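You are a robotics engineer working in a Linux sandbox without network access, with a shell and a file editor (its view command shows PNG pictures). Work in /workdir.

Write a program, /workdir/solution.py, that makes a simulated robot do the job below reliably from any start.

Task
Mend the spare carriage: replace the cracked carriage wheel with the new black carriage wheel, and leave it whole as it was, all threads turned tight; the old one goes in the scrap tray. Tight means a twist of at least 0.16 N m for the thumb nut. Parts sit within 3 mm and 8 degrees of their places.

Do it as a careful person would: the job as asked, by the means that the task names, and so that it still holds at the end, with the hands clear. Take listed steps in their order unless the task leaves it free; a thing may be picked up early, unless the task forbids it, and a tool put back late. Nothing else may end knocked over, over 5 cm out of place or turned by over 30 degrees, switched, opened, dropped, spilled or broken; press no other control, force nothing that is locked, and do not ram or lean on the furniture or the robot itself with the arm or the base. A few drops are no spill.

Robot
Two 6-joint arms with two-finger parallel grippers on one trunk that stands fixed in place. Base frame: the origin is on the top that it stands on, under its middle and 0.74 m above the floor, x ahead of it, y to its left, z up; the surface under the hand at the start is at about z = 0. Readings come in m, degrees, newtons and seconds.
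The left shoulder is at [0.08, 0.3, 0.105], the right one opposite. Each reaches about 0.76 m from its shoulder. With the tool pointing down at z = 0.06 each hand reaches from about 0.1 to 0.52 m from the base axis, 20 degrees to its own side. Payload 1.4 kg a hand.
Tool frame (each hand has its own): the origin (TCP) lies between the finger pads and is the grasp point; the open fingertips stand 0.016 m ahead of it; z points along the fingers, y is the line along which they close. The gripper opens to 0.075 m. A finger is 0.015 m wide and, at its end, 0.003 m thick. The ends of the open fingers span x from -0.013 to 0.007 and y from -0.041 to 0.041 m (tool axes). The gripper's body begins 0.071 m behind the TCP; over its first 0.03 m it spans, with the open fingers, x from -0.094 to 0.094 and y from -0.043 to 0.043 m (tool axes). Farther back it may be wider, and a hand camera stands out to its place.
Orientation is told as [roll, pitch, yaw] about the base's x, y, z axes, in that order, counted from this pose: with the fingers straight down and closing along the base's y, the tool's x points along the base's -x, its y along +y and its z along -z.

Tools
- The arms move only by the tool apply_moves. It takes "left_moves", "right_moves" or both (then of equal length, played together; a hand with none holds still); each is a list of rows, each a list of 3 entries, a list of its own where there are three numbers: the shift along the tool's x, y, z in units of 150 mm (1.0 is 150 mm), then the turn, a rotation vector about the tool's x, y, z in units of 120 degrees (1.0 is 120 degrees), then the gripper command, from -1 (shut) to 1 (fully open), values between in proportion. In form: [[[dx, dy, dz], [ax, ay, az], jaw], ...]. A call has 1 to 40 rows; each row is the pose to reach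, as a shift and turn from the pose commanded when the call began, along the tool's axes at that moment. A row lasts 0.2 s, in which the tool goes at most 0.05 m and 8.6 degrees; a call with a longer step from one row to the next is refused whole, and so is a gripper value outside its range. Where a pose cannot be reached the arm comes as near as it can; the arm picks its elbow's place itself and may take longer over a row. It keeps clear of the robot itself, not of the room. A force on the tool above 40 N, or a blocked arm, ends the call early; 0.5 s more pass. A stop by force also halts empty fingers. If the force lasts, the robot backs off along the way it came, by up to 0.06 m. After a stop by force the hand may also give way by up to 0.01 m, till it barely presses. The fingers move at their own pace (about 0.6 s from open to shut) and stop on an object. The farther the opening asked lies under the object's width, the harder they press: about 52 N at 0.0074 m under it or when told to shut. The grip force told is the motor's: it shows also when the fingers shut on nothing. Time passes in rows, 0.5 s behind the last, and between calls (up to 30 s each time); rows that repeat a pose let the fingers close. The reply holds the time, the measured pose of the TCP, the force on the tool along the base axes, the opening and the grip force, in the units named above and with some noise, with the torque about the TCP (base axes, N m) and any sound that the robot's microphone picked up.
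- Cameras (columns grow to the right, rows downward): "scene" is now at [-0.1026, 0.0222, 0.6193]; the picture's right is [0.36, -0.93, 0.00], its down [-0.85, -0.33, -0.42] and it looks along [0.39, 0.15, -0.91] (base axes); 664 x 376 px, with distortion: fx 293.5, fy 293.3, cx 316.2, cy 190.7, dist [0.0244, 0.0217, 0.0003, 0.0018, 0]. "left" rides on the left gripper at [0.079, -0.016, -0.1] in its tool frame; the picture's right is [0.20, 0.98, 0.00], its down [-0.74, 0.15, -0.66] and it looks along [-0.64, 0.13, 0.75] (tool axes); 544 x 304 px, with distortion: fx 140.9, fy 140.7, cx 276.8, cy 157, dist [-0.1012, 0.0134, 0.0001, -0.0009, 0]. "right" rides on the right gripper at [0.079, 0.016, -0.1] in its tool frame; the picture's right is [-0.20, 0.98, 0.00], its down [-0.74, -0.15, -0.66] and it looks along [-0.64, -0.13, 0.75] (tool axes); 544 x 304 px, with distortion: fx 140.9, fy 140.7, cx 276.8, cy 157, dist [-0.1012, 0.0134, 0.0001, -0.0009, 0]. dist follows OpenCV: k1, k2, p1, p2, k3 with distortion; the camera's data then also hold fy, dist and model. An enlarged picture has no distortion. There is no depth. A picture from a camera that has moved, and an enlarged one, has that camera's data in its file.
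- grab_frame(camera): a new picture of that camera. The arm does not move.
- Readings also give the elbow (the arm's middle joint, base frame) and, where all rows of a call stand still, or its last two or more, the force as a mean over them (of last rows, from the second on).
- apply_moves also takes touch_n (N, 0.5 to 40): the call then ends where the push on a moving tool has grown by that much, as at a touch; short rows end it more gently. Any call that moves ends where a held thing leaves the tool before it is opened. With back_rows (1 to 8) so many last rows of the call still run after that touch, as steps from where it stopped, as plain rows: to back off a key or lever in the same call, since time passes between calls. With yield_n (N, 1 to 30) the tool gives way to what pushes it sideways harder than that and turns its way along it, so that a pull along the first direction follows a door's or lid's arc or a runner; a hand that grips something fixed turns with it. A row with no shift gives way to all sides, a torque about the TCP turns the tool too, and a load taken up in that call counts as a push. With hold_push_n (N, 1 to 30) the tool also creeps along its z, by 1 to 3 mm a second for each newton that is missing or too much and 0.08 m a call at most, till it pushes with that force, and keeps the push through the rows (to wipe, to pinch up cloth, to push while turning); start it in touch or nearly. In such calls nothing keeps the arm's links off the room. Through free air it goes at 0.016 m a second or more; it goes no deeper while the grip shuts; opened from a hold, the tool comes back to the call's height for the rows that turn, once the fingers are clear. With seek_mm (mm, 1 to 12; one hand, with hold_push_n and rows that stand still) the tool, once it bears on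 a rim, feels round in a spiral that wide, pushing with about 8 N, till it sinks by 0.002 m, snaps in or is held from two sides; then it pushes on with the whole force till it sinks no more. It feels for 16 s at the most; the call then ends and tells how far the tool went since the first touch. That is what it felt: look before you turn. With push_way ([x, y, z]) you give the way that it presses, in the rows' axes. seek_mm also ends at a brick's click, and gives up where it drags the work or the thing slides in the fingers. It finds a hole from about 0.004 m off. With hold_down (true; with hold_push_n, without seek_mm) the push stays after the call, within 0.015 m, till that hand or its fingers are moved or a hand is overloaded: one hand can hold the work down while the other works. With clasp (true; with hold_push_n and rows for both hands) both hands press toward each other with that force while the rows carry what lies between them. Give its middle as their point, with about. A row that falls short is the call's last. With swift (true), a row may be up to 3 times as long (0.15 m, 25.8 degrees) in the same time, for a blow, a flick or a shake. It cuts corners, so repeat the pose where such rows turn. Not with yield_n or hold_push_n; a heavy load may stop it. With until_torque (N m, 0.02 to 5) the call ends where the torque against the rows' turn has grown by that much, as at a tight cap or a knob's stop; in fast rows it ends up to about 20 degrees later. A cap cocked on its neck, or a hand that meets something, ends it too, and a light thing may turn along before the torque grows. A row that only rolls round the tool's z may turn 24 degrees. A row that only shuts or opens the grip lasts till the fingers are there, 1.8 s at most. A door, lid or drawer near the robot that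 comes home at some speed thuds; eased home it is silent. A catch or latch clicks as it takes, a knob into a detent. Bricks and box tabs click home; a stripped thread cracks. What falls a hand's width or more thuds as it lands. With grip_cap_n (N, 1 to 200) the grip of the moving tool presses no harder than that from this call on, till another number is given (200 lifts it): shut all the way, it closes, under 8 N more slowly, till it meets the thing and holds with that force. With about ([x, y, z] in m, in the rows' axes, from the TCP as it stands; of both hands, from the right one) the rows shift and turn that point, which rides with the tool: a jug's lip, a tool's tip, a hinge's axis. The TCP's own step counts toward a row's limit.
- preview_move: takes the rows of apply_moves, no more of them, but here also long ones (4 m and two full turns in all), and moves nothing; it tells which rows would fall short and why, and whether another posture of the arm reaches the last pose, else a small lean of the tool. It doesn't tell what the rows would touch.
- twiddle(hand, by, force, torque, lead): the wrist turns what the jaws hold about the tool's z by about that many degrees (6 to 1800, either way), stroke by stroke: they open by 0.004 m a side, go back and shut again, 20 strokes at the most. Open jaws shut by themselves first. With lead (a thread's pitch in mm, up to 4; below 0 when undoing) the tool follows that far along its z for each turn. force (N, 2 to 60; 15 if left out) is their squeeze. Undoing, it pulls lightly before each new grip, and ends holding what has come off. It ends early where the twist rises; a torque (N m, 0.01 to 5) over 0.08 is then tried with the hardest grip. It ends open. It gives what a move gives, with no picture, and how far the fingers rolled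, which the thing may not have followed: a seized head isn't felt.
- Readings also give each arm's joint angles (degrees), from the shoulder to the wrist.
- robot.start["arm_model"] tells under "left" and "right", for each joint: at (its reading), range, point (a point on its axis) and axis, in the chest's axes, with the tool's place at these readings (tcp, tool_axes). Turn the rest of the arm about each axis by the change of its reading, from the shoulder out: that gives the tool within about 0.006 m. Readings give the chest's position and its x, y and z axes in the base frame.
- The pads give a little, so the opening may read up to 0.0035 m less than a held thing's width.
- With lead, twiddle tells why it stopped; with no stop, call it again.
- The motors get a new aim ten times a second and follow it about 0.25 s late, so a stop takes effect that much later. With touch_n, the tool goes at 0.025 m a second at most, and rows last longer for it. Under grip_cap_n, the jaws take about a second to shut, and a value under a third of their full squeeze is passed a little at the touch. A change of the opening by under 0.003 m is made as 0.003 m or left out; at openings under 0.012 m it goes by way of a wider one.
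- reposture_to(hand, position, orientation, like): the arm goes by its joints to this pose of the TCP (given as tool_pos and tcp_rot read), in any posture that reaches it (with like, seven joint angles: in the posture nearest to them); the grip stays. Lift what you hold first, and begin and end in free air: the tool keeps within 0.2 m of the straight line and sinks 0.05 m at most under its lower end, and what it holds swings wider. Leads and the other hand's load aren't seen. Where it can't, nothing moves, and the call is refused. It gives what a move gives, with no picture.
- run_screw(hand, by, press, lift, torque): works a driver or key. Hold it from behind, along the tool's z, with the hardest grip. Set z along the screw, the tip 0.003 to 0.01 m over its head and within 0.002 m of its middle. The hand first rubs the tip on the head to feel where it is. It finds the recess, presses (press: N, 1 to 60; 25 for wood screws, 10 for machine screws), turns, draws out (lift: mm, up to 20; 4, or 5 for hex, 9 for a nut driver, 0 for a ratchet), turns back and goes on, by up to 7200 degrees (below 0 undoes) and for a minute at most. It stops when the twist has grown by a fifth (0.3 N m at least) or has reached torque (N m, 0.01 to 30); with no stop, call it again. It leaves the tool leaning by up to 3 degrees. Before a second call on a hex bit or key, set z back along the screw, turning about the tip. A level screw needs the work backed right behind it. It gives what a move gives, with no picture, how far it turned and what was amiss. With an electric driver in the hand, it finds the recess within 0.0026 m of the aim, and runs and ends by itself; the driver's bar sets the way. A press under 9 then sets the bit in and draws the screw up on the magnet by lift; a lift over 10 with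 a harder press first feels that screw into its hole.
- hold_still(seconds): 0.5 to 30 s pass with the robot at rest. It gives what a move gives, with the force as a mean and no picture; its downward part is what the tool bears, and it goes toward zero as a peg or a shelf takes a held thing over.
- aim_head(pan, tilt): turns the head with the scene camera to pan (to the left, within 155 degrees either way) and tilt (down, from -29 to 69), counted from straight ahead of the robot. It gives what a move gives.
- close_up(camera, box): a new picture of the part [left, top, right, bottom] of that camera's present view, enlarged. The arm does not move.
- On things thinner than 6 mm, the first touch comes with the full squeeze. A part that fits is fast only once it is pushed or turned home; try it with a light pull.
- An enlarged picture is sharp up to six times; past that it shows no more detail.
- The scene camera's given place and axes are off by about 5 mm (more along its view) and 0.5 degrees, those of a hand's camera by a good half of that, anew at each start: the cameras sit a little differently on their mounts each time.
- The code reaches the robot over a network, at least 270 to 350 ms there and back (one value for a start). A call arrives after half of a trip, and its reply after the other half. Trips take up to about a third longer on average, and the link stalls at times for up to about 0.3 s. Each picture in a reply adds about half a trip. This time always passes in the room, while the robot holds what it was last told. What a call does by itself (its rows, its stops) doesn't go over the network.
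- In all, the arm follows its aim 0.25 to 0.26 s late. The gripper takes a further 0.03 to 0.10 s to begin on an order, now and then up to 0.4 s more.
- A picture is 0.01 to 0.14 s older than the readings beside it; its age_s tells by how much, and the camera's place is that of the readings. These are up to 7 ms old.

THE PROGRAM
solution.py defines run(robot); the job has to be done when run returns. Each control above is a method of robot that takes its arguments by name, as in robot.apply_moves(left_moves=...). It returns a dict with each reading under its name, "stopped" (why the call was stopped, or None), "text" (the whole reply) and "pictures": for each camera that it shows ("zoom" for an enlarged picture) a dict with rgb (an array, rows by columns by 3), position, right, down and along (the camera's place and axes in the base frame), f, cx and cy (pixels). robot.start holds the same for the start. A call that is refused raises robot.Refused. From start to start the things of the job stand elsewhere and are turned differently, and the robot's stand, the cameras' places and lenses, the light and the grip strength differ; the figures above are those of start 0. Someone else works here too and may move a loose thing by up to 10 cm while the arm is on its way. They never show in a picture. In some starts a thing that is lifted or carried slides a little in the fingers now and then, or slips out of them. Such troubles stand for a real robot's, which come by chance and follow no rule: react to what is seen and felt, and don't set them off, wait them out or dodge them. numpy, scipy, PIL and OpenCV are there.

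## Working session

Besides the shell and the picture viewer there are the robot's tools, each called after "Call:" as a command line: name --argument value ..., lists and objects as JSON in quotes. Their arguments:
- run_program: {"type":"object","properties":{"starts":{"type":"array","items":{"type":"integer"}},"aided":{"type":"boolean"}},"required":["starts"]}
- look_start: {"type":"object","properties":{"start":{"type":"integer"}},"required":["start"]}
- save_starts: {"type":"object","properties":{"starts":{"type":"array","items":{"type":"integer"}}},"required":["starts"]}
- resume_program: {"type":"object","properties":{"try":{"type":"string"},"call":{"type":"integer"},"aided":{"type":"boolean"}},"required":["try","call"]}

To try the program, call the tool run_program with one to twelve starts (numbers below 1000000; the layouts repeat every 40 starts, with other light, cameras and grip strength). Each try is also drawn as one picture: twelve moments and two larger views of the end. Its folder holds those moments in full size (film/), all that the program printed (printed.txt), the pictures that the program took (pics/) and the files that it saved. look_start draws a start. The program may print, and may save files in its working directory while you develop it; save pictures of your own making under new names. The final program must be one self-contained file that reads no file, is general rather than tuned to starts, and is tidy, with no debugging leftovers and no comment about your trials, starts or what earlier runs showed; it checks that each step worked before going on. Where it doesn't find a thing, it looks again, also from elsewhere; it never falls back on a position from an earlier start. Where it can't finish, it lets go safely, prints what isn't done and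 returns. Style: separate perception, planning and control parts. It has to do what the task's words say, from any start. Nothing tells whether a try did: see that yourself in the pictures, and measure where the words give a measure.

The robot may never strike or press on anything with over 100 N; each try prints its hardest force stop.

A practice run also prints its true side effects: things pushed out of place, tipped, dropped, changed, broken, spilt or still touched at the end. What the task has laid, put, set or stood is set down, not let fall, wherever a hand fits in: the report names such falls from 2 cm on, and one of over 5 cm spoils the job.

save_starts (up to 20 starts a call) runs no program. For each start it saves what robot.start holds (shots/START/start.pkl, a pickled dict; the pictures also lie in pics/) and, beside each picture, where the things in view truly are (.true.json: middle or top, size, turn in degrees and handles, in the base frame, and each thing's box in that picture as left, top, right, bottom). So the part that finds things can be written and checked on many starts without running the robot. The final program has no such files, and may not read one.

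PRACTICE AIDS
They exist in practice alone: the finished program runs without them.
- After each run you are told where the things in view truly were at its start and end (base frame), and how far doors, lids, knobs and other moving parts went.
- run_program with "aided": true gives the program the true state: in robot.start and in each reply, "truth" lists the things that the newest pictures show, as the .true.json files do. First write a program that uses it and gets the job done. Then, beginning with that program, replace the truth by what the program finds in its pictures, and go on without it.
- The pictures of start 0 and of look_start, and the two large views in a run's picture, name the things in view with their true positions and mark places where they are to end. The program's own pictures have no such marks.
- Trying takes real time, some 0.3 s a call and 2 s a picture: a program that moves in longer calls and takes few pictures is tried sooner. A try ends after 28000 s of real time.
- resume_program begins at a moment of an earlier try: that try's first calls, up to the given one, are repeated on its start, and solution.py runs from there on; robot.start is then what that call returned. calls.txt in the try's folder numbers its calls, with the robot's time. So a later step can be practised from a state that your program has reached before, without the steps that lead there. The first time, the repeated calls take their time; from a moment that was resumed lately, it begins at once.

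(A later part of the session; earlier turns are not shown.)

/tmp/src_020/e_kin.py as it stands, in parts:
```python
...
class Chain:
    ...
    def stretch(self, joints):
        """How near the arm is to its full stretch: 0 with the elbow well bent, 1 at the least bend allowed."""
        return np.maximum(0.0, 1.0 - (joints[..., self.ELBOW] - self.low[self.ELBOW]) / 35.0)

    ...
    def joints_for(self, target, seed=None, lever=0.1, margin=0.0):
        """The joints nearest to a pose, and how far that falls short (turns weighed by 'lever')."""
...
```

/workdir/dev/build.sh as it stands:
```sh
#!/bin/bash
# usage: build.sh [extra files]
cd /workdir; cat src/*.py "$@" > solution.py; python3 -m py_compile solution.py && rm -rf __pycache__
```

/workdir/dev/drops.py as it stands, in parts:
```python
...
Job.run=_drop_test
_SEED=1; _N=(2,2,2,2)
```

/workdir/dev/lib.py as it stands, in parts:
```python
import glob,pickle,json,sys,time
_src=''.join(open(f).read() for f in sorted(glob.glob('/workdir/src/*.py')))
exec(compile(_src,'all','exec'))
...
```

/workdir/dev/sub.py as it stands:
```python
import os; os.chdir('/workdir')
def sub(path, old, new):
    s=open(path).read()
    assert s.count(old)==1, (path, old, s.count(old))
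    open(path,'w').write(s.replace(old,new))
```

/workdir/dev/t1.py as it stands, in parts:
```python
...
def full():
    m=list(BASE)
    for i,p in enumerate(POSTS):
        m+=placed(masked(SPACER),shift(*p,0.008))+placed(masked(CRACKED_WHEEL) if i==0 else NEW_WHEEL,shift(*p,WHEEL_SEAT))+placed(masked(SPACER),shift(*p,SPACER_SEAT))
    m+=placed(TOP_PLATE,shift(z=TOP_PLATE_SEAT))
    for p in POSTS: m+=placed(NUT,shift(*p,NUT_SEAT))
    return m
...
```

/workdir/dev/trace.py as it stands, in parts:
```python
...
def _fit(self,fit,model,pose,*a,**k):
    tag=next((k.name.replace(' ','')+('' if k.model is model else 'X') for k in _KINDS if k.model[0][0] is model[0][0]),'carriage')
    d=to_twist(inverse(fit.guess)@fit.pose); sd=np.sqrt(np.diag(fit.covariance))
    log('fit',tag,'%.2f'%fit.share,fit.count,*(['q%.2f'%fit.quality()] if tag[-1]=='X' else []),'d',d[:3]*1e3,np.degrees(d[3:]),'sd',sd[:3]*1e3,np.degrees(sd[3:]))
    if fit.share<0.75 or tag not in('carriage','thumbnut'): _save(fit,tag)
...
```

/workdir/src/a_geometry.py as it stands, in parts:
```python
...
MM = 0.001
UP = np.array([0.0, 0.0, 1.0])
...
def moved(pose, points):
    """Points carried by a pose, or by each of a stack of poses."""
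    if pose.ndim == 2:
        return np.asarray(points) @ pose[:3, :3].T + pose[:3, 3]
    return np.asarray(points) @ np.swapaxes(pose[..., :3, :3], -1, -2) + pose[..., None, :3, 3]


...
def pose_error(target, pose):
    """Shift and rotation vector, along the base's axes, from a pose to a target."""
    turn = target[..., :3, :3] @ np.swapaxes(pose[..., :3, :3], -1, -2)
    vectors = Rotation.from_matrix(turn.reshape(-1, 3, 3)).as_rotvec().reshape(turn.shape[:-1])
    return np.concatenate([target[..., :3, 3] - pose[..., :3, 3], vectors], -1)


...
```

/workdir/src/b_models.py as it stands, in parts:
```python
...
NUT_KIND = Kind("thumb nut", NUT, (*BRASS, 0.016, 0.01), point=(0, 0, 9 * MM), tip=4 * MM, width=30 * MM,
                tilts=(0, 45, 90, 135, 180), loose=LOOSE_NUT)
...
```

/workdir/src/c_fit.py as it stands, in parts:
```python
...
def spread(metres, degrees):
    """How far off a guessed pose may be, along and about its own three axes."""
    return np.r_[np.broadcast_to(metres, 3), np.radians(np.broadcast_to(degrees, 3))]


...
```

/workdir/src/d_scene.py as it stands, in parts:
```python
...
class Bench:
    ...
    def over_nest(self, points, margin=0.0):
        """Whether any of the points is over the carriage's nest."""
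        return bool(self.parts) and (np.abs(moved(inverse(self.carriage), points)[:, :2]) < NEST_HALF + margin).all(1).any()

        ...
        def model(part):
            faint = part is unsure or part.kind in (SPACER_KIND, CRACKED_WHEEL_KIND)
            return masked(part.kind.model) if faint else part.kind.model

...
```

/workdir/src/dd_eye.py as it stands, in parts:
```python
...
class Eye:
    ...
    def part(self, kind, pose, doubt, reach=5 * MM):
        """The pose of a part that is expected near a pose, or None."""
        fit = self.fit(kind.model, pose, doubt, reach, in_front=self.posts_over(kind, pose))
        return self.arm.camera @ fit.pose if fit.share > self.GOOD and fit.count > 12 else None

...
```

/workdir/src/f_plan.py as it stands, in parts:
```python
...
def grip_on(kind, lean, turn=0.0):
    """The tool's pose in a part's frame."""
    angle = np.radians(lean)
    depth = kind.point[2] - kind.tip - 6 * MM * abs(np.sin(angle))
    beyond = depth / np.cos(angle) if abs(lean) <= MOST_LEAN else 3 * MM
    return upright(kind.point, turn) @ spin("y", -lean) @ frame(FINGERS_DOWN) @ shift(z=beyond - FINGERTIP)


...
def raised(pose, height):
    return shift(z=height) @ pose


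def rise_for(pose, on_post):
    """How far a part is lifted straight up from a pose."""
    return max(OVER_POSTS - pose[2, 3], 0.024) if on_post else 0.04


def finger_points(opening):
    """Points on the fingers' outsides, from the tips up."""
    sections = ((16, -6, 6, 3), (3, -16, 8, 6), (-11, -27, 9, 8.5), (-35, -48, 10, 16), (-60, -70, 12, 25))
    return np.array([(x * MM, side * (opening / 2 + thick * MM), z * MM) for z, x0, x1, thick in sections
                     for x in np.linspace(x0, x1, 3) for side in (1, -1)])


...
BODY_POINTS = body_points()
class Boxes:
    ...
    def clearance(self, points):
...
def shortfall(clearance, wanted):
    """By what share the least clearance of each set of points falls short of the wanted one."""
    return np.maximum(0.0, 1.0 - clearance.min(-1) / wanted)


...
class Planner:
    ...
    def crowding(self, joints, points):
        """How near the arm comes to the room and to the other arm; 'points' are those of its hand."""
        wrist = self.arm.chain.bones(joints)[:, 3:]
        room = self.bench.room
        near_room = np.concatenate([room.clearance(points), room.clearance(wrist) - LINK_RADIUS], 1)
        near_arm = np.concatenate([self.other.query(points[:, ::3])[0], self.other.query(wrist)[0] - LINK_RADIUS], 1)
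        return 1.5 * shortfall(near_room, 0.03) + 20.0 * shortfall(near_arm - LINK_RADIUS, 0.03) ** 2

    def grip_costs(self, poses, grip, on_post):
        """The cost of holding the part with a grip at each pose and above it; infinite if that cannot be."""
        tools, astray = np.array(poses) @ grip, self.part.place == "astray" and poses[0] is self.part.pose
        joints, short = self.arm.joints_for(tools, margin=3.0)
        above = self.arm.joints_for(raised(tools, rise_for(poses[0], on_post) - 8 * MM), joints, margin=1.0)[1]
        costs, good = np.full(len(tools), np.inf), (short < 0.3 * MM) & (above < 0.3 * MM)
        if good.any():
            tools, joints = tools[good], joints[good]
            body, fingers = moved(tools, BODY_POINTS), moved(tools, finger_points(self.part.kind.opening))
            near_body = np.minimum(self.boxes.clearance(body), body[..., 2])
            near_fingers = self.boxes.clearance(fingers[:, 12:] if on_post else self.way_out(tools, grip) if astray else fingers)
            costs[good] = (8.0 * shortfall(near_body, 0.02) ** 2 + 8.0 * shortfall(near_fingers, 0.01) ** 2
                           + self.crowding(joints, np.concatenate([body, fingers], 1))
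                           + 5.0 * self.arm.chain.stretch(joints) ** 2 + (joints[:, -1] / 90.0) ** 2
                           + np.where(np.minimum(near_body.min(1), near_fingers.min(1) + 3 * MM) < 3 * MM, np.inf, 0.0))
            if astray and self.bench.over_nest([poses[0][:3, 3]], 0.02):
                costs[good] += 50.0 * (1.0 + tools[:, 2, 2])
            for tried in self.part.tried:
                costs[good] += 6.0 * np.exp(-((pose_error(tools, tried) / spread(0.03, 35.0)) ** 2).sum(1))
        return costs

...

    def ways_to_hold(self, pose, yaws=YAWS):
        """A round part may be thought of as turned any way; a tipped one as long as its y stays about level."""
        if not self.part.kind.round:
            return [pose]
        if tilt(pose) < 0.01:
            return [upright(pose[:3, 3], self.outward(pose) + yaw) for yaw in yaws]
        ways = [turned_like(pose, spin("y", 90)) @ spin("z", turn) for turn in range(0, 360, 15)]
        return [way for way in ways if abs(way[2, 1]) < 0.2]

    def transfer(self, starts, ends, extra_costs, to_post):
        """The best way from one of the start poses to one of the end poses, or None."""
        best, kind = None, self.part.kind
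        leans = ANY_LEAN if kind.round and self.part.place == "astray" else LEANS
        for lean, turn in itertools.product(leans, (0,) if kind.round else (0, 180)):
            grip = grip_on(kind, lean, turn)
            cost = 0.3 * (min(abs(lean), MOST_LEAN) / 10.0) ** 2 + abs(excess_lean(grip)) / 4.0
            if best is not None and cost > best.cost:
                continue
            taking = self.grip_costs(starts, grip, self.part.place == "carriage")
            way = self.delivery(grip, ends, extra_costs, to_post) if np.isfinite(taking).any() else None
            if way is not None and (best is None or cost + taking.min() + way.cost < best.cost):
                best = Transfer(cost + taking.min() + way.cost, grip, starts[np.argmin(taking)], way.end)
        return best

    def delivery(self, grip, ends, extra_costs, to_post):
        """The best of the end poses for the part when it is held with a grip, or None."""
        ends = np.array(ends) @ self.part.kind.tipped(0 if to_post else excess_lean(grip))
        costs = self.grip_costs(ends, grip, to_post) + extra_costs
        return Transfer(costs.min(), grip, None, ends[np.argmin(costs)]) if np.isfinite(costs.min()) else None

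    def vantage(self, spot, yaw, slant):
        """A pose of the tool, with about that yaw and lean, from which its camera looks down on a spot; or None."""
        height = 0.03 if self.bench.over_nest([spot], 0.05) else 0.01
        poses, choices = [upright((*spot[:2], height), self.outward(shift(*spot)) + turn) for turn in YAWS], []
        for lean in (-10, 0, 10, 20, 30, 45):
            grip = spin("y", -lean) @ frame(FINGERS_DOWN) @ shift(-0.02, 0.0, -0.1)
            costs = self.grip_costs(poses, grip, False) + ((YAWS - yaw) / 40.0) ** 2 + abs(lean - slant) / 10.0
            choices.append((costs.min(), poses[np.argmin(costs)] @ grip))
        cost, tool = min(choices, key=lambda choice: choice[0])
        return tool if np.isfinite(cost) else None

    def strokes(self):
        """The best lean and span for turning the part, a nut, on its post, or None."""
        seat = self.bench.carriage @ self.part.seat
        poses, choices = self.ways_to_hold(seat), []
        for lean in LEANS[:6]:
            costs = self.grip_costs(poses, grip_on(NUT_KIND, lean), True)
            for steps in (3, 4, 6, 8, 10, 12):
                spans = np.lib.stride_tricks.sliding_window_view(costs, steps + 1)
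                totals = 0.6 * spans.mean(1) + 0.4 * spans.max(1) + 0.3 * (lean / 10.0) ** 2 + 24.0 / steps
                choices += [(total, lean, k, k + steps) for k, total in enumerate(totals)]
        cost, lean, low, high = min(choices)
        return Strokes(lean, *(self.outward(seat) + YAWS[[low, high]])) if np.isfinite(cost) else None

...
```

```bash
cd /workdir/dev; export OMP_NUM_THREADS=1 OPENBLAS_NUM_THREADS=1; python3 - <<'EOF'
from sub import sub
P='src/f_plan.py'
s=open('/workdir/'+P).read()
a=s.index('    def grip_costs('); b=s.index('    def ways_to_hold(')
s=s[:a]+'''    def finger_ways(self, tools, place):
        """Points of the fingers that must be clear of things; round a part that lies astray, all that they pass."""
        kind = self.part.kind
        if place != "astray":
            return moved(tools, finger_points(kind.opening)[12 * (place == "carriage"):])
        points = moved(tools, np.vstack([finger_points(kind.opening), finger_points(kind.width)]))
        points[..., 2] = np.maximum(points[..., 2], points[..., 2].min(1, keepdims=True) + 6 * MM)
        return np.concatenate([points + height * UP for height in np.arange(0.0, 40.0, 9.0) * MM], 1)

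    def grip_costs(self, poses, grip, place):
        """The cost of holding the part with a grip at each pose and above it; infinite if that cannot be."""
        tools = np.array(poses) @ grip
        joints, short = self.arm.joints_for(tools, margin=3.0)
        rise = rise_for(poses[0], place == "carriage") - 8 * MM
        above = self.arm.joints_for(raised(tools, rise), joints, margin=1.0)[1]
        costs, good = np.full(len(tools), np.inf), (short < 0.3 * MM) & (above < 0.3 * MM)
        if good.any():
            tools, joints = tools[good], joints[good]
            body, fingers = moved(tools, BODY_POINTS), moved(tools, finger_points(self.part.kind.opening))
            near_body = np.minimum(self.boxes.clearance(body), body[..., 2])
            near_fingers = self.boxes.clearance(self.finger_ways(tools, place))
            costs[good] = (8.0 * shortfall(near_body, 0.02) ** 2 + 8.0 * shortfall(near_fingers, 0.01) ** 2
                           + self.crowding(joints, np.concatenate([body, fingers], 1))
                           + 5.0 * self.arm.chain.stretch(joints) ** 2 + (joints[:, -1] / 90.0) ** 2
                           + np.where(np.minimum(near_body.min(1), near_fingers.min(1) + 3 * MM) < 3 * MM, np.inf, 0.0))
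            if place == "astray" and self.bench.over_nest([poses[0][:3, 3]], 0.02):
                costs[good] += 50.0 * (1.0 + tools[:, 2, 2])
            for tried in self.part.tried:
                costs[good] += 6.0 * np.exp(-((pose_error(tools, tried) / spread(0.03, 35.0)) ** 2).sum(1))
        return costs

'''+s[b:]
open('/workdir/'+P,'w').write(s)
sub(P,'''self.grip_costs(starts, grip, self.part.place == "carriage")''','''self.grip_costs(starts, grip, self.part.place)''')
sub(P,'''self.grip_costs(ends, grip, to_post)''','''self.grip_costs(ends, grip, "carriage" if to_post else "table")''')
sub(P,'''self.grip_costs(poses, grip, False)''','''self.grip_costs(poses, grip, "table")''')
sub(P,'''grip_on(NUT_KIND, lean), True)''','''grip_on(NUT_KIND, lean), "carriage")''')
sub(P,'''    sections = ((16, -6, 6, 3), (3, -16, 8, 6), (-11, -27, 9, 8.5), (-35, -48, 10, 16), (-60, -70, 12, 25))
''','''    sections = ((16, -6, 6, 3), (3, -16, 8, 6), (-11, -27, 9, 8.5), (-23, -38, 9, 12), (-35, -48, 10, 16),
                (-47, -59, 11, 20), (-60, -70, 12, 25))
''')
EOF
(python3 t6.py 0 3 4 8 12 14 22 28 31 > /tmp/a.txt &  python3 t30.py 3 28 > /tmp/b.txt; wait); cat /tmp/a.txt /tmp/b.txt | cut -c1-220
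```

```text
0 right 3s S0/180 0:0.5, S10/180 10:1.0, S10/180 0:1.2, 10:2.4, 0:0.7, 30:4.9|10:0.4, 0:0.0|25:1.9, 0:0.0, 10:1.2, 0:0.0, 10:0.4, 0:0.6
3 right 4s S0/180 0:0.5, S10/180 15:1.4, S10/180 0:1.2, 15:2.0, 0:0.7, 30:4.0|15:0.9, 0:0.0|--, 0:0.0, 15:0.8, 0:0.0, 15:0.9, 0:0.6
4 left 3s S0/180 5:0.6, S5/180 0:0.8, S10/180 0:1.3, 10:2.3, 0:0.7, 20:1.9|--, 0:0.0|--, 0:0.0, 10:0.4, 5:0.1, 0:0.0, 0:0.4
8 left 4s S0/180 0:0.5, S15/150 15:1.2, S10/180 15:1.2, 15:1.8, 0:0.6, 10:0.5|--, 25:3.5|30:4.8, 0:0.0, 15:0.7, 0:0.0, 15:0.7, 15:0.7
12 left 4s S0/180 5:0.6, S10/180 0:1.2, S10/180 -10:1.9, 20:2.2, 0:1.0, 25:2.1|--, 0:0.0|--, 0:0.0, 20:1.3, 5:0.1, 0:0.4, -10:1.1
14 left 3s S5/180 0:0.6, S10/180 15:2.0, S10/180 -10:1.9, 20:2.8, 0:0.7, ??, 0:0.0|--, 0:0.0, 20:1.3, 0:0.0, 15:1.3, -10:1.1
22 right 3s S0/180 0:0.6, S10/180 0:2.0, S5/180 -10:1.7, 15:2.8, 0:0.8, 30:3.7|10:0.4, 0:0.0|10:0.4, 0:0.0, 15:1.3, 0:0.0, 0:1.3, -10:0.9
28 left 4s S0/180 0:0.5, S10/180 0:1.4, S10/180 15:1.6, 15:2.5, 0:0.7, 20:1.3|--, -30:6.4|--, 0:0.0, 15:1.2, 0:0.0, 0:0.6, 15:0.8
31 left 3s S0/180 0:0.5, S5/180 10:0.8, S5/180 0:0.7, 5:1.0, 0:1.0, 40:11.0|--, 20:2.0|--, 0:0.0, 5:0.1, 0:0.0, 10:0.3, 0:0.1
3 nut plate 0 {'ok': 8, 'none': 6} [[65, 36], [48, 2], [55, -12], [22, -11], [43, -25], [-17, -13]]
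3 nut plate 90 {'none': 9, 'edge': 1, 'ok': 4} [[-7, -21], [-30, -30], [3, -31], [20, -19], [35, -9], [49, 17], [9, -18], [6, 44], [-10, 30]]
3 nut plate 180 {'ok': 4, 'none': 10} [[60, 20], [24, 31], [-11, 12], [21, 14], [-1, 4], [2, -31], [-17, 20], [59, 26], [-8, 21], [44, -5]]
3 nut  0 {'ok': 14} []
3 nut  90 {'edge': 5, 'ok': 9} []
3 nut  180 {'ok': 14} []
3 spacer  0 {'ok': 12, 'none': 2} [[-23, -6], [40, -71]]
3 spacer  90 {'ok': 6, 'none': 3, 'edge': 5} [[15, -40], [9, 70], [62, -43]]
3 wheel  0 {'ok': 14} []
3 wheel  90 {'ok': 11, 'edge': 3} []
28 nut plate 0 {'ok': 8, 'none': 6} [[21, 3], [9, 17], [16, 34], [14, 12], [12, 20], [6, -11]]
28 nut plate 90 {'none': 7, 'ok': 4, 'edge': 3} [[1, -29], [26, -11], [3, 6], [-34, -31], [48, 4], [14, 24], [5, -6]]
28 nut plate 180 {'ok': 9, 'none': 5} [[13, 30], [58, 12], [-5, 12], [-15, 12], [44, 4]]
28 nut  0 {'ok': 14} []
28 nut  90 {'ok': 10, 'edge': 4} []
28 nut  180 {'ok': 14} []
28 spacer  0 {'ok': 14} []
28 spacer  90 {'ok': 5, 'edge': 6, 'none': 3} [[7, -56], [-23, -19], [5, 53]]
28 wheel  0 {'ok': 14} []
28 wheel  90 {'ok': 12, 'edge': 2} []
```

```bash
cd /workdir; sed -i 's/_SEED=1; _N=(2,2,2,2)/_SEED=2; _N=(2,1,2,1)/' dev/drops.py; python3 - <<'EOF'
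import sys; sys.path.insert(0,'dev')
from sub import sub
sub('dev/trace.py','''if k.model[0][0] is model[0][0]),'carriage')''','''if model[0][0] in (k.model[0][0],k.loose[0][0])),'carriage')''')
EOF
dev/build.sh dev/trace.py dev/drops.py; python3 -c "import solution"; rm -rf __pycache__
```

```text
(no output)
```

Call:
run_program --starts '[5,13,20,36]' --aided true

```text
start 5: the program ran to its end; ended at 2207 s after 1231 calls; force stops 0; side effects: none; picture: runs/021_start5/film.png
truly, at the start (base frame, m): wheel spacer middle [0.389, 0.148, 0.014], turned -135.0 degrees; wheel spacer middle [0.389, 0.148, 0.038], turned -135.0 degrees; black carriage wheel middle [0.272, -0.039, 0.006], turned -33.0 degrees; wheel spacer middle [0.479, 0.132, 0.014], turned -135.0 degrees; black carriage wheel middle [0.479, 0.132, 0.026], turned -135.0 degrees; wheel spacer middle [0.406, 0.058, 0.014], turned -135.0 degrees; wheel spacer middle [0.406, 0.058, 0.038], turned -135.0 degrees; black carriage wheel middle [0.406, 0.058, 0.026], turned -135.0 degrees; top plate middle [0.416, 0.122, 0.058], turned -135.0 degrees; thumb nut middle [0.389, 0.148, 0.06], turned -135.0 degrees; thumb nut middle [0.479, 0.132, 0.06], turned -135.0 degrees; thumb nut middle [0.406, 0.058, 0.06], turned -135.0 degrees; cracked carriage wheel middle [0.389, 0.148, 0.026], turned -135.0 degrees; scrap tray top [0.559, 0.273, 0.004], turned -108.0 degrees; scrap tray middle [0.559, 0.273, 0.015], turned -108.0 degrees; duct tape middle [0.269, -0.467, 0.024], turned -115.0 degrees
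truly, at the end (base frame, m): wheel spacer middle [0.298, 0.456, 0.006], turned 41.0 degrees; black carriage wheel middle [0.272, -0.039, 0.006], turned -33.0 degrees; wheel spacer middle [0.478, 0.132, 0.038], turned -135.0 degrees; black carriage wheel middle [0.478, 0.132, 0.026], turned -135.0 degrees; wheel spacer middle [0.404, 0.058, 0.014], turned -130.0 degrees; wheel spacer middle [0.405, 0.058, 0.038], turned -133.0 degrees; black carriage wheel middle [0.404, 0.058, 0.026], turned -130.0 degrees; top plate middle [0.307, 0.32, 0.014], turned -87.0 degrees; thumb nut middle [0.229, 0.064, 0.007], turned -78.0 degrees; thumb nut middle [0.171, -0.055, 0.007], turned 118.0 degrees; thumb nut middle [0.271, 0.197, 0.007], turned -176.0 degrees; cracked carriage wheel middle [0.153, 0.099, 0.006], turned -160.0 degrees; scrap tray top [0.559, 0.273, 0.004], turned -108.0 degrees; carriage plate middle [0.416, 0.12, 0.032], turned -135.0 degrees; duct tape middle [0.269, -0.467, 0.024], turned -115.0 degrees; leaflet middle [0.585, -0.115, 0.133], turned -131.0 degrees
Trouble: the thumb nut is not found
Trouble: no arm can bring the thumb nut to the table
Trouble: the thumb nut is not found
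Trouble: the thumb nut is not found
Trouble: the thumb nut is not found
Trouble: the thumb nut is not where it was
Trouble: the thumb nut is not where it was
Trouble: the thumb nut is not where it was
Trouble: the thumb nut does not come between the fingers
Trouble: the thumb nut is not where it was
Not done: wheel1; b nut:0(541s); b nut:1(80s); b nut:0(199s); b nut:1(74s); b nut:1(99s); plate:1(91s); late1; late1; pacer:1(131s); pacer:1(89s); wheel:1(75s)

start 13: the program ran to its end; ended at 1571 s after 916 calls; force stops 0; side effects: none; picture: runs/021_start13/film.png
truly, at the start (base frame, m): black carriage wheel middle [0.106, 0.079, 0.006], turned -65.0 degrees; wheel spacer middle [0.444, 0.238, 0.014], turned -135.0 degrees; wheel spacer middle [0.444, 0.238, 0.038], turned -135.0 degrees; black carriage wheel middle [0.444, 0.238, 0.026], turned -135.0 degrees; wheel spacer middle [0.371, 0.164, 0.014], turned -135.0 degrees; wheel spacer middle [0.371, 0.164, 0.038], turned -135.0 degrees; black carriage wheel middle [0.371, 0.164, 0.026], turned -135.0 degrees; top plate middle [0.38, 0.228, 0.058], turned -135.0 degrees; thumb nut middle [0.354, 0.255, 0.06], turned -135.0 degrees; thumb nut middle [0.444, 0.238, 0.06], turned -135.0 degrees; thumb nut middle [0.371, 0.164, 0.06], turned -135.0 degrees; cracked carriage wheel middle [0.354, 0.255, 0.026], turned -135.0 degrees; scrap tray top [0.58, 0.455, 0.004], turned -141.0 degrees; carriage plate middle [0.382, 0.226, 0.032], turned -135.0 degrees; duct tape middle [0.233, -0.361, 0.024], turned -115.0 degrees; scrap tray middle [0.58, 0.455, 0.015], turned -141.0 degrees
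truly, at the end (base frame, m): wheel spacer middle [0.354, 0.255, 0.014], turned -136.0 degrees; wheel spacer middle [0.522, 0.256, 0.007], turned -91.0 degrees; black carriage wheel middle [0.106, 0.079, 0.006], turned -65.0 degrees; wheel spacer middle [0.444, 0.238, 0.014], turned -140.0 degrees; wheel spacer middle [0.444, 0.239, 0.038], turned -134.0 degrees; black carriage wheel middle [0.444, 0.239, 0.026], turned -134.0 degrees; wheel spacer middle [0.371, 0.164, 0.038], turned -131.0 degrees; black carriage wheel middle [0.372, 0.165, 0.026], turned -133.0 degrees; top plate middle [0.237, 0.067, 0.014], turned -140.0 degrees; thumb nut middle [0.28, 0.345, 0.007], turned -84.0 degrees; thumb nut middle [0.34, 0.406, 0.007], turned 42.0 degrees; thumb nut middle [0.257, 0.424, 0.007], turned -102.0 degrees; cracked carriage wheel middle [0.319, 0.505, 0.006], turned -101.0 degrees; scrap tray top [0.58, 0.455, 0.004], turned -141.0 degrees; scrap tray middle [0.58, 0.455, 0.015], turned -141.0 degrees; carriage plate middle [0.382, 0.227, 0.032], turned -134.0 degrees
Trouble: the thumb nut is not where it was
Trouble: the spacer is not gripped
Trouble: the spacer is not gripped
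Trouble: the spacer is not gripped
Trouble: the spacer is not gripped
Not done: wheel1; b nut:1(207s); b nut:1(76s); b nut:1(104s); b nut:1(77s); b nut:1(79s); b nut:1(72s); plate:1(72s); pacer:1(72s); pacer:0(183s); wheel:1(77s)

start 20: the program ran to its end; ended at 1624 s after 913 calls; force stops 0; side effects: none; picture: runs/021_start20/film.png
truly, at the start (base frame, m): black carriage wheel middle [0.352, 0.115, 0.006], turned -139.0 degrees; wheel spacer middle [0.479, 0.273, 0.014], turned -135.0 degrees; wheel spacer middle [0.479, 0.273, 0.038], turned -135.0 degrees; black carriage wheel middle [0.479, 0.273, 0.026], turned -135.0 degrees; wheel spacer middle [0.406, 0.199, 0.014], turned -135.0 degrees; black carriage wheel middle [0.406, 0.199, 0.026], turned -135.0 degrees; top plate middle [0.416, 0.263, 0.058], turned -135.0 degrees; thumb nut middle [0.389, 0.29, 0.06], turned -135.0 degrees; thumb nut middle [0.479, 0.273, 0.06], turned -135.0 degrees; thumb nut middle [0.406, 0.199, 0.06], turned -135.0 degrees; cracked carriage wheel middle [0.389, 0.29, 0.026], turned -135.0 degrees; scrap tray top [0.569, 0.488, 0.004], turned -140.0 degrees; carriage plate middle [0.417, 0.262, 0.032], turned -135.0 degrees; duct tape middle [0.269, -0.325, 0.024], turned -115.0 degrees; leaflet middle [0.578, 0.095, 0.133], turned -130.0 degrees; scrap tray middle [0.569, 0.488, 0.015], turned -140.0 degrees
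truly, at the end (base frame, m): wheel spacer middle [0.39, 0.289, 0.014], turned -135.0 degrees; wheel spacer middle [0.189, 0.111, 0.006], turned 178.0 degrees; black carriage wheel middle [0.352, 0.115, 0.006], turned -139.0 degrees; wheel spacer middle [0.481, 0.272, 0.038], turned -145.0 degrees; black carriage wheel middle [0.481, 0.272, 0.026], turned -143.0 degrees; wheel spacer middle [0.407, 0.199, 0.014], turned -135.0 degrees; wheel spacer middle [0.407, 0.199, 0.038], turned -135.0 degrees; black carriage wheel middle [0.407, 0.199, 0.026], turned -135.0 degrees; top plate middle [0.27, 0.409, 0.014], turned -63.0 degrees; thumb nut middle [0.267, 0.229, 0.007], turned -8.0 degrees; thumb nut middle [0.388, 0.446, 0.007], turned -91.0 degrees; thumb nut middle [0.268, 0.072, 0.007], turned 155.0 degrees; cracked carriage wheel middle [0.464, 0.388, 0.006], turned 116.0 degrees; scrap tray top [0.569, 0.488, 0.004], turned -140.0 degrees; scrap tray middle [0.569, 0.488, 0.015], turned -140.0 degrees; carriage plate middle [0.418, 0.261, 0.032], turned -135.0 degrees
Trouble: no arm can bring the thumb nut to the table
Trouble: no arm can bring the thumb nut to the table
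Trouble: no arm can bring the thumb nut to the table
Trouble: no arm can bring the thumb nut to the table
Trouble: no arm can bring the thumb nut to the table
Trouble: no arm can bring the thumb nut to the table
Trouble: no arm can bring the thumb nut to the table
Trouble: no arm can bring the thumb nut to the table
Trouble: stopped in row 5 (left hand): the held thing left the tool; the commanded pose is now the measured one
Trouble: no arm can bring the thumb nut to the table
Trouble: no arm can bring the thumb nut to the table
Trouble: no arm can bring the thumb nut to the table
Trouble: no arm can bring the thumb nut to the table
Trouble: the thumb nut does not come between the fingers
Trouble: the spacer does not come between the fingers
Not done: wheel1; b nut:1(78s); b nut:0(71s); b nut:0(97s); b nut:0(92s); plate:1(69s); late1; late1; late1; pacer:1(69s); pacer:1(142s); wheel:1(54s)

start 36: the program ran to its end; ended at 2256 s after 1308 calls; force stops 0; side effects: none; picture: runs/021_start36/film.png
truly, at the start (base frame, m): wheel spacer middle [0.424, 0.184, 0.014], turned -135.0 degrees; black carriage wheel middle [0.269, 0.168, 0.006], turned -68.0 degrees; wheel spacer middle [0.515, 0.167, 0.014], turned -135.0 degrees; black carriage wheel middle [0.515, 0.167, 0.026], turned -135.0 degrees; wheel spacer middle [0.441, 0.093, 0.014], turned -135.0 degrees; wheel spacer middle [0.441, 0.093, 0.038], turned -135.0 degrees; black carriage wheel middle [0.441, 0.093, 0.026], turned -135.0 degrees; top plate middle [0.451, 0.157, 0.058], turned -135.0 degrees; thumb nut middle [0.424, 0.184, 0.06], turned -135.0 degrees; thumb nut middle [0.515, 0.167, 0.06], turned -135.0 degrees; thumb nut middle [0.441, 0.093, 0.06], turned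 -135.0 degrees; cracked carriage wheel middle [0.424, 0.184, 0.026], turned -135.0 degrees; scrap tray top [0.601, 0.342, 0.004], turned -160.0 degrees; carriage plate middle [0.453, 0.156, 0.032], turned -135.0 degrees; duct tape middle [0.304, -0.431, 0.024], turned -115.0 degrees; scrap tray middle [0.601, 0.342, 0.015], turned -160.0 degrees
truly, at the end (base frame, m): wheel spacer middle [0.423, 0.183, 0.014], turned -134.0 degrees; wheel spacer middle [0.476, 0.179, 0.015], turned -147.0 degrees; black carriage wheel middle [0.269, 0.168, 0.006], turned -68.0 degrees; wheel spacer middle [0.513, 0.167, 0.014], turned -134.0 degrees; wheel spacer middle [0.514, 0.167, 0.038], turned -135.0 degrees; black carriage wheel middle [0.513, 0.167, 0.026], turned -134.0 degrees; wheel spacer middle [0.44, 0.093, 0.038], turned -135.0 degrees; black carriage wheel middle [0.441, 0.093, 0.026], turned -135.0 degrees; top plate middle [0.361, 0.113, 0.024], turned -82.0 degrees; thumb nut middle [0.288, 0.074, 0.007], turned 22.0 degrees; thumb nut middle [0.202, 0.102, 0.007], turned 148.0 degrees; thumb nut middle [0.225, 0.016, 0.007], turned 174.0 degrees; cracked carriage wheel middle [0.366, 0.452, 0.006], turned -145.0 degrees; scrap tray top [0.601, 0.342, 0.004], turned -160.0 degrees; scrap tray middle [0.601, 0.342, 0.015], turned -160.0 degrees; carriage plate middle [0.452, 0.156, 0.032], turned -135.0 degrees
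Trouble: the thumb nut is not where it was
Trouble: the thumb nut does not come between the fingers
Trouble: the thumb nut does not come between the fingers
Trouble: the thumb nut is not where it was
Trouble: the thumb nut does not come free of the carriage
Trouble: the hand camera does not show the carriage
Trouble: the hand camera does not show the carriage
Trouble: the hand camera does not show the carriage
Trouble: the hand camera does not show the carriage
Trouble: the spacer is not found
Trouble: the thing to look at is out of the hand camera's view
Trouble: a pose is out of reach
Trouble: the hand camera does not show the carriage
Trouble: the hand camera does not show the carriage
Trouble: the hand camera does not show the carriage
Trouble: the hand camera does not show the carriage
Not done: wheel1; b nut:1(382s); b nut:1(51s); b nut:1(78s); b nut:1(127s); b nut:1(81s); b nut:1(135s); plate:0(105s); pacer:0(550s); wheel:1(90s)
```

```bash
cd /workdir && wc -l src/*.py && cat src/dd_eye.py
```

```text
   130 src/a_geometry.py
   296 src/b_models.py
   225 src/c_fit.py
   230 src/d_scene.py
   159 src/dd_eye.py
    97 src/e_kin.py
   254 src/f_plan.py
   244 src/g_arm.py
   342 src/h_worker.py
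   272 src/i_job.py
  2249 total


# ======================================================================
# Perception: the hand camera
# ======================================================================

class Eye:
    """Measures things with an arm's hand camera, and from them where the tool truly is."""

    GOOD = 0.6

    def __init__(self, bench, arm):
        self.bench, self.arm, self.knows_carriage = bench, arm, False

    def view(self, model, reach):
        """A close-up of a model and what lies within 'reach' of it, and that reach in pixels."""
        arm = self.arm
        hull = np.vstack([moved(at, piece.hull) for piece, at in placed(model, inverse(arm.camera))])
        angle = reach / np.linalg.norm(hull.mean(0))
        picture = arm.close_up(hull, max(10.0, angle * arm.wide.focal))
        return picture, min(round(angle * picture.focal), 90)

    def cover(self, in_front):
        """The hand and other things that hide the view, in the camera's frame."""
        arm = self.arm
        return placed(make_hand(arm.opening), inverse(arm.mount)) + placed(in_front, inverse(arm.camera))

    def fit(self, model, pose, doubt, reach, turns=(0.0,), in_front=()):
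        """Fit a model that is expected within 'reach' of a pose."""
        picture, pixels = self.view(placed(model, pose), reach)
        return Fit(picture, model, inverse(self.arm.camera) @ pose, doubt, self.cover(in_front)).solve(pixels, turns)

    def fit_carriage(self, load=(), unsure=None):
        """The fit of the carriage; 'load' is a model of what the hand holds."""
        searches = [(0.0, (0.0,)), (10 * MM, (0.0,)), (35 * MM, (-8.0, -4.0, 0.0, 4.0, 8.0))]
        for reach, turns in searches if self.knows_carriage else searches[2:]:
            fit = self.fit(self.bench.carriage_model(unsure), self.bench.carriage, spread(0.02, 6.0), reach, turns, load)
            if fit.share > (self.GOOD if reach else 0.8) and fit.count > 40:
                return fit
        raise Trouble("the hand camera does not show the carriage")

    def carriage(self, load=(), unsure=None):
        """Measure the carriage, which can shift a little in its nest."""
        fit = self.fit_carriage(load, unsure)
        self.arm.learn_pose(fit, self.bench.carriage, spread((0.5 * MM, 0.5 * MM, 0.0), (0.0, 0.0, 0.7)))
        pose, self.knows_carriage = self.arm.camera @ fit.pose, True
        self.bench.carriage = upright(moved(pose, TOP_PLATE_SEAT * UP) * (1, 1, 0), heading(pose))

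    def height_over_carriage(self, part):
        """How high the tool is over the carriage's plate while it pulls on a part."""
        return inverse(self.arm.mount @ self.fit_carriage(unsure=part).pose)[2, 3]

    def posts_over(self, kind, pose):
        """The ends of the posts that stand out of a part."""
        model = placed(kind.model, inverse(self.bench.carriage) @ pose)
        tops = [(post, height_round(model, post)) for post in POSTS]
        return [entry for post, top in tops if 0.0 < top < POST_TOP
                for entry in placed(make_post(POST_TOP - top), self.bench.carriage @ shift(*post, top))]

    def part(self, kind, pose, doubt, reach=5 * MM):
        """The pose of a part that is expected near a pose, or None."""
        fit = self.fit(kind.model, pose, doubt, reach, in_front=self.posts_over(kind, pose))
        return self.arm.camera @ fit.pose if fit.share > self.GOOD and fit.count > 12 else None

    def lift_of(self, part):
        """How far a part stands over its seat; None if it is not seen on its post."""
        self.carriage(unsure=part)
        seat = self.bench.pose_of(part)
        pose = self.part(part.kind, seat, spread((0.4 * MM, 0.4 * MM, 4 * MM), (2.0, 2.0, 0.01 if part.kind.round else 1.0)))
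        if pose is None or np.linalg.norm((pose - seat)[:2, 3]) > 2.5 * MM or tilt(pose) > 10.0:
            return None
        return pose[2, 3] - part.seat[2, 3]

    def hold_on(self, kind, hold):
        """A held part's pose in the tool's frame; it can slide along the pads and pivot between them."""
        square = rotations(np.cross(hold[:3, 1], (0.0, np.sign(hold[1, 1]), 0.0)))
        hold = frame(square @ hold[:3, :3], moved(hold, kind.point) * (1, 0, 1)) @ frame(pos=np.negative(kind.point))
        for doubt, reach in ((spread((3 * MM, 0.7 * MM, 3 * MM), (1.0, 3.0, 0.01 if kind.round else 1.5)), 4 * MM),
                             (spread((6 * MM, 1 * MM, 6 * MM), (2.0, 12.0, 0.01 if kind.round else 3.0)), 10 * MM)):
            pose = self.part(kind, self.arm.tool @ hold, doubt, reach)
            if pose is not None:
                return inverse(self.arm.tool) @ pose
        return hold

    def locate(self, part, load=(), near=False):
        """Measure a part that stands on the table or in the tray; False if it is not seen standing there."""
        kind, arm = part.kind, self.arm
        doubt = spread((0.015, 0.015, 0.004), (1.5, 1.5, 0.01 if kind.round else 6.0))
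        turns = (0.0,) if kind.round or near else (-6.0, 0.0, 6.0)
        fit = self.fit(kind.model, part.pose, doubt, 8 * MM if near else 30 * MM, turns, load)
        if fit.share <= self.GOOD or fit.count <= 15:
            return near and self.locate(part, load)
        if kind is NUT_KIND and turned_over(fit).support() > 1.2 * fit.support():
            return False
        arm.learn_pose(fit, part.pose, spread((0.03, 0.03, 4 * MM if kind is TRAY_KIND else 0.5 * MM), (0.2, 0.2, 90.0)))
        pose, eye = arm.camera @ fit.pose, arm.camera[:3, 3]
        part.pose = upright(on_level(eye, pose[:3, 3] - eye, part.pose[2, 3]), heading(pose))
        return True

    def follow(self, part):
        """Measure a part that lies astray; False if it is not seen there."""
        kind, middle = part.kind, moved(part.pose, part.kind.height / 2 * UP)
        if self.bench.over_nest([middle]):
            self.carriage(placed(kind.model, part.pose))
        fit = self.fit(kind.loose, part.pose, spread(5 * MM, (6.0, 6.0, 0.01 if kind.round else 4.0)), 10 * MM,
                       in_front=self.bench.things_over(middle[2] + 4 * MM, without=part))
        seen = fit.share > self.GOOD - 0.05 and fit.count > 15
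        part.pose = self.arm.camera @ fit.pose if seen else part.pose
        return seen

    def sees_on_post(self, part):
        """Whether a lost part is on its post after all; it is noted so if it is."""
        part.place = "carriage"
        try:
            lift = self.lift_of(part)
        except Trouble:
            lift = None
        if lift is None or not -3 * MM < lift < (NUT_TRAVEL if part.kind is NUT_KIND else 0.0) + 3 * MM:
            part.place = "lost"
        elif part.kind is NUT_KIND and abs(lift - part.lift) > 2 * MM:
            part.lift = float(np.clip(lift, 0.0, NUT_TRAVEL))
        return part.place == "carriage"

    def ways_found(self, kind, spot, reach, doubt):
        """For each tilt in which a kind may lie, its best fits wherever there is something to lie on."""
        bench, camera, tries = self.bench, self.arm.camera, collections.defaultdict(list)
        levels, solids = kind.levels if bench.over_nest([spot], reach) else kind.levels[:1], Boxes(bench.things())
        picture, _ = self.view([entry for z in levels for entry in placed(kind.model, shift(*spot[:2], z))], 0.8 * reach)
        steps = np.arange(-reach, reach, 3.0 * camera[2, 3] / picture.focal)
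        grid = np.stack(np.meshgrid(steps, steps, 0.0), -1).reshape(-1, 3)
        for z in levels:
            borne = solids.clearance(grid + (*spot[:2], z)) < (6 * MM if kind.round else 0.04)
            shifts, in_front = grid[borne | (z == 0.0)], bench.things_like(kind) + bench.things_over(z + 10 * MM)
            for way in kind.ways_to_lie() if len(shifts) else ():
                fit = Fit(picture, placed(kind.loose, way), inverse(camera) @ shift(*spot[:2], z), doubt, self.cover(in_front))
                tries[round(tilt(way))] += [(*found, in_front) for found in fit.slide(shifts)]
        for found in tries.values():
            found = sorted(found, key=lambda item: -item[0])[:36 // len(tries)]
            found = sorted(((fit.solve(), in_front) for _, fit, in_front in found), key=lambda item: -item[0].quality())
            yield from found[:max(1, 4 // len(tries))]

    def seek(self, kind, spot, reach):
        """The pose of a part that lies anyhow, on anything, within 'reach' of a spot; or None."""
        camera, doubt = self.arm.camera, spread((0.01, 0.01, 4 * MM), (10.0, 10.0, 20.0))
        fits = [self.fit(fit.model, camera @ fit.pose, doubt, 0.0, in_front=in_front)
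                for fit, in_front in self.ways_found(kind, spot, reach, doubt)]
        if max(map(Fit.quality, fits)) <= self.GOOD:
            return None
        if kind is NUT_KIND:
            fits += [turned_over(fit) for fit in fits]
        best = max((fit for fit in fits if fit.quality() > self.GOOD - 0.1), key=Fit.support)
        return camera @ best.pose @ best.model[0][1]


def turned_over(fit):
    """From the fit of a nut, that of one that lies the other way up."""
    twin = fit.at(fit.pose)
    twin.model = placed(NUT_KIND.loose, fit.model[0][1] @ shift(z=2 * NUT_KIND.point[2]) @ spin("y", 180))
    return twin.solve()
```

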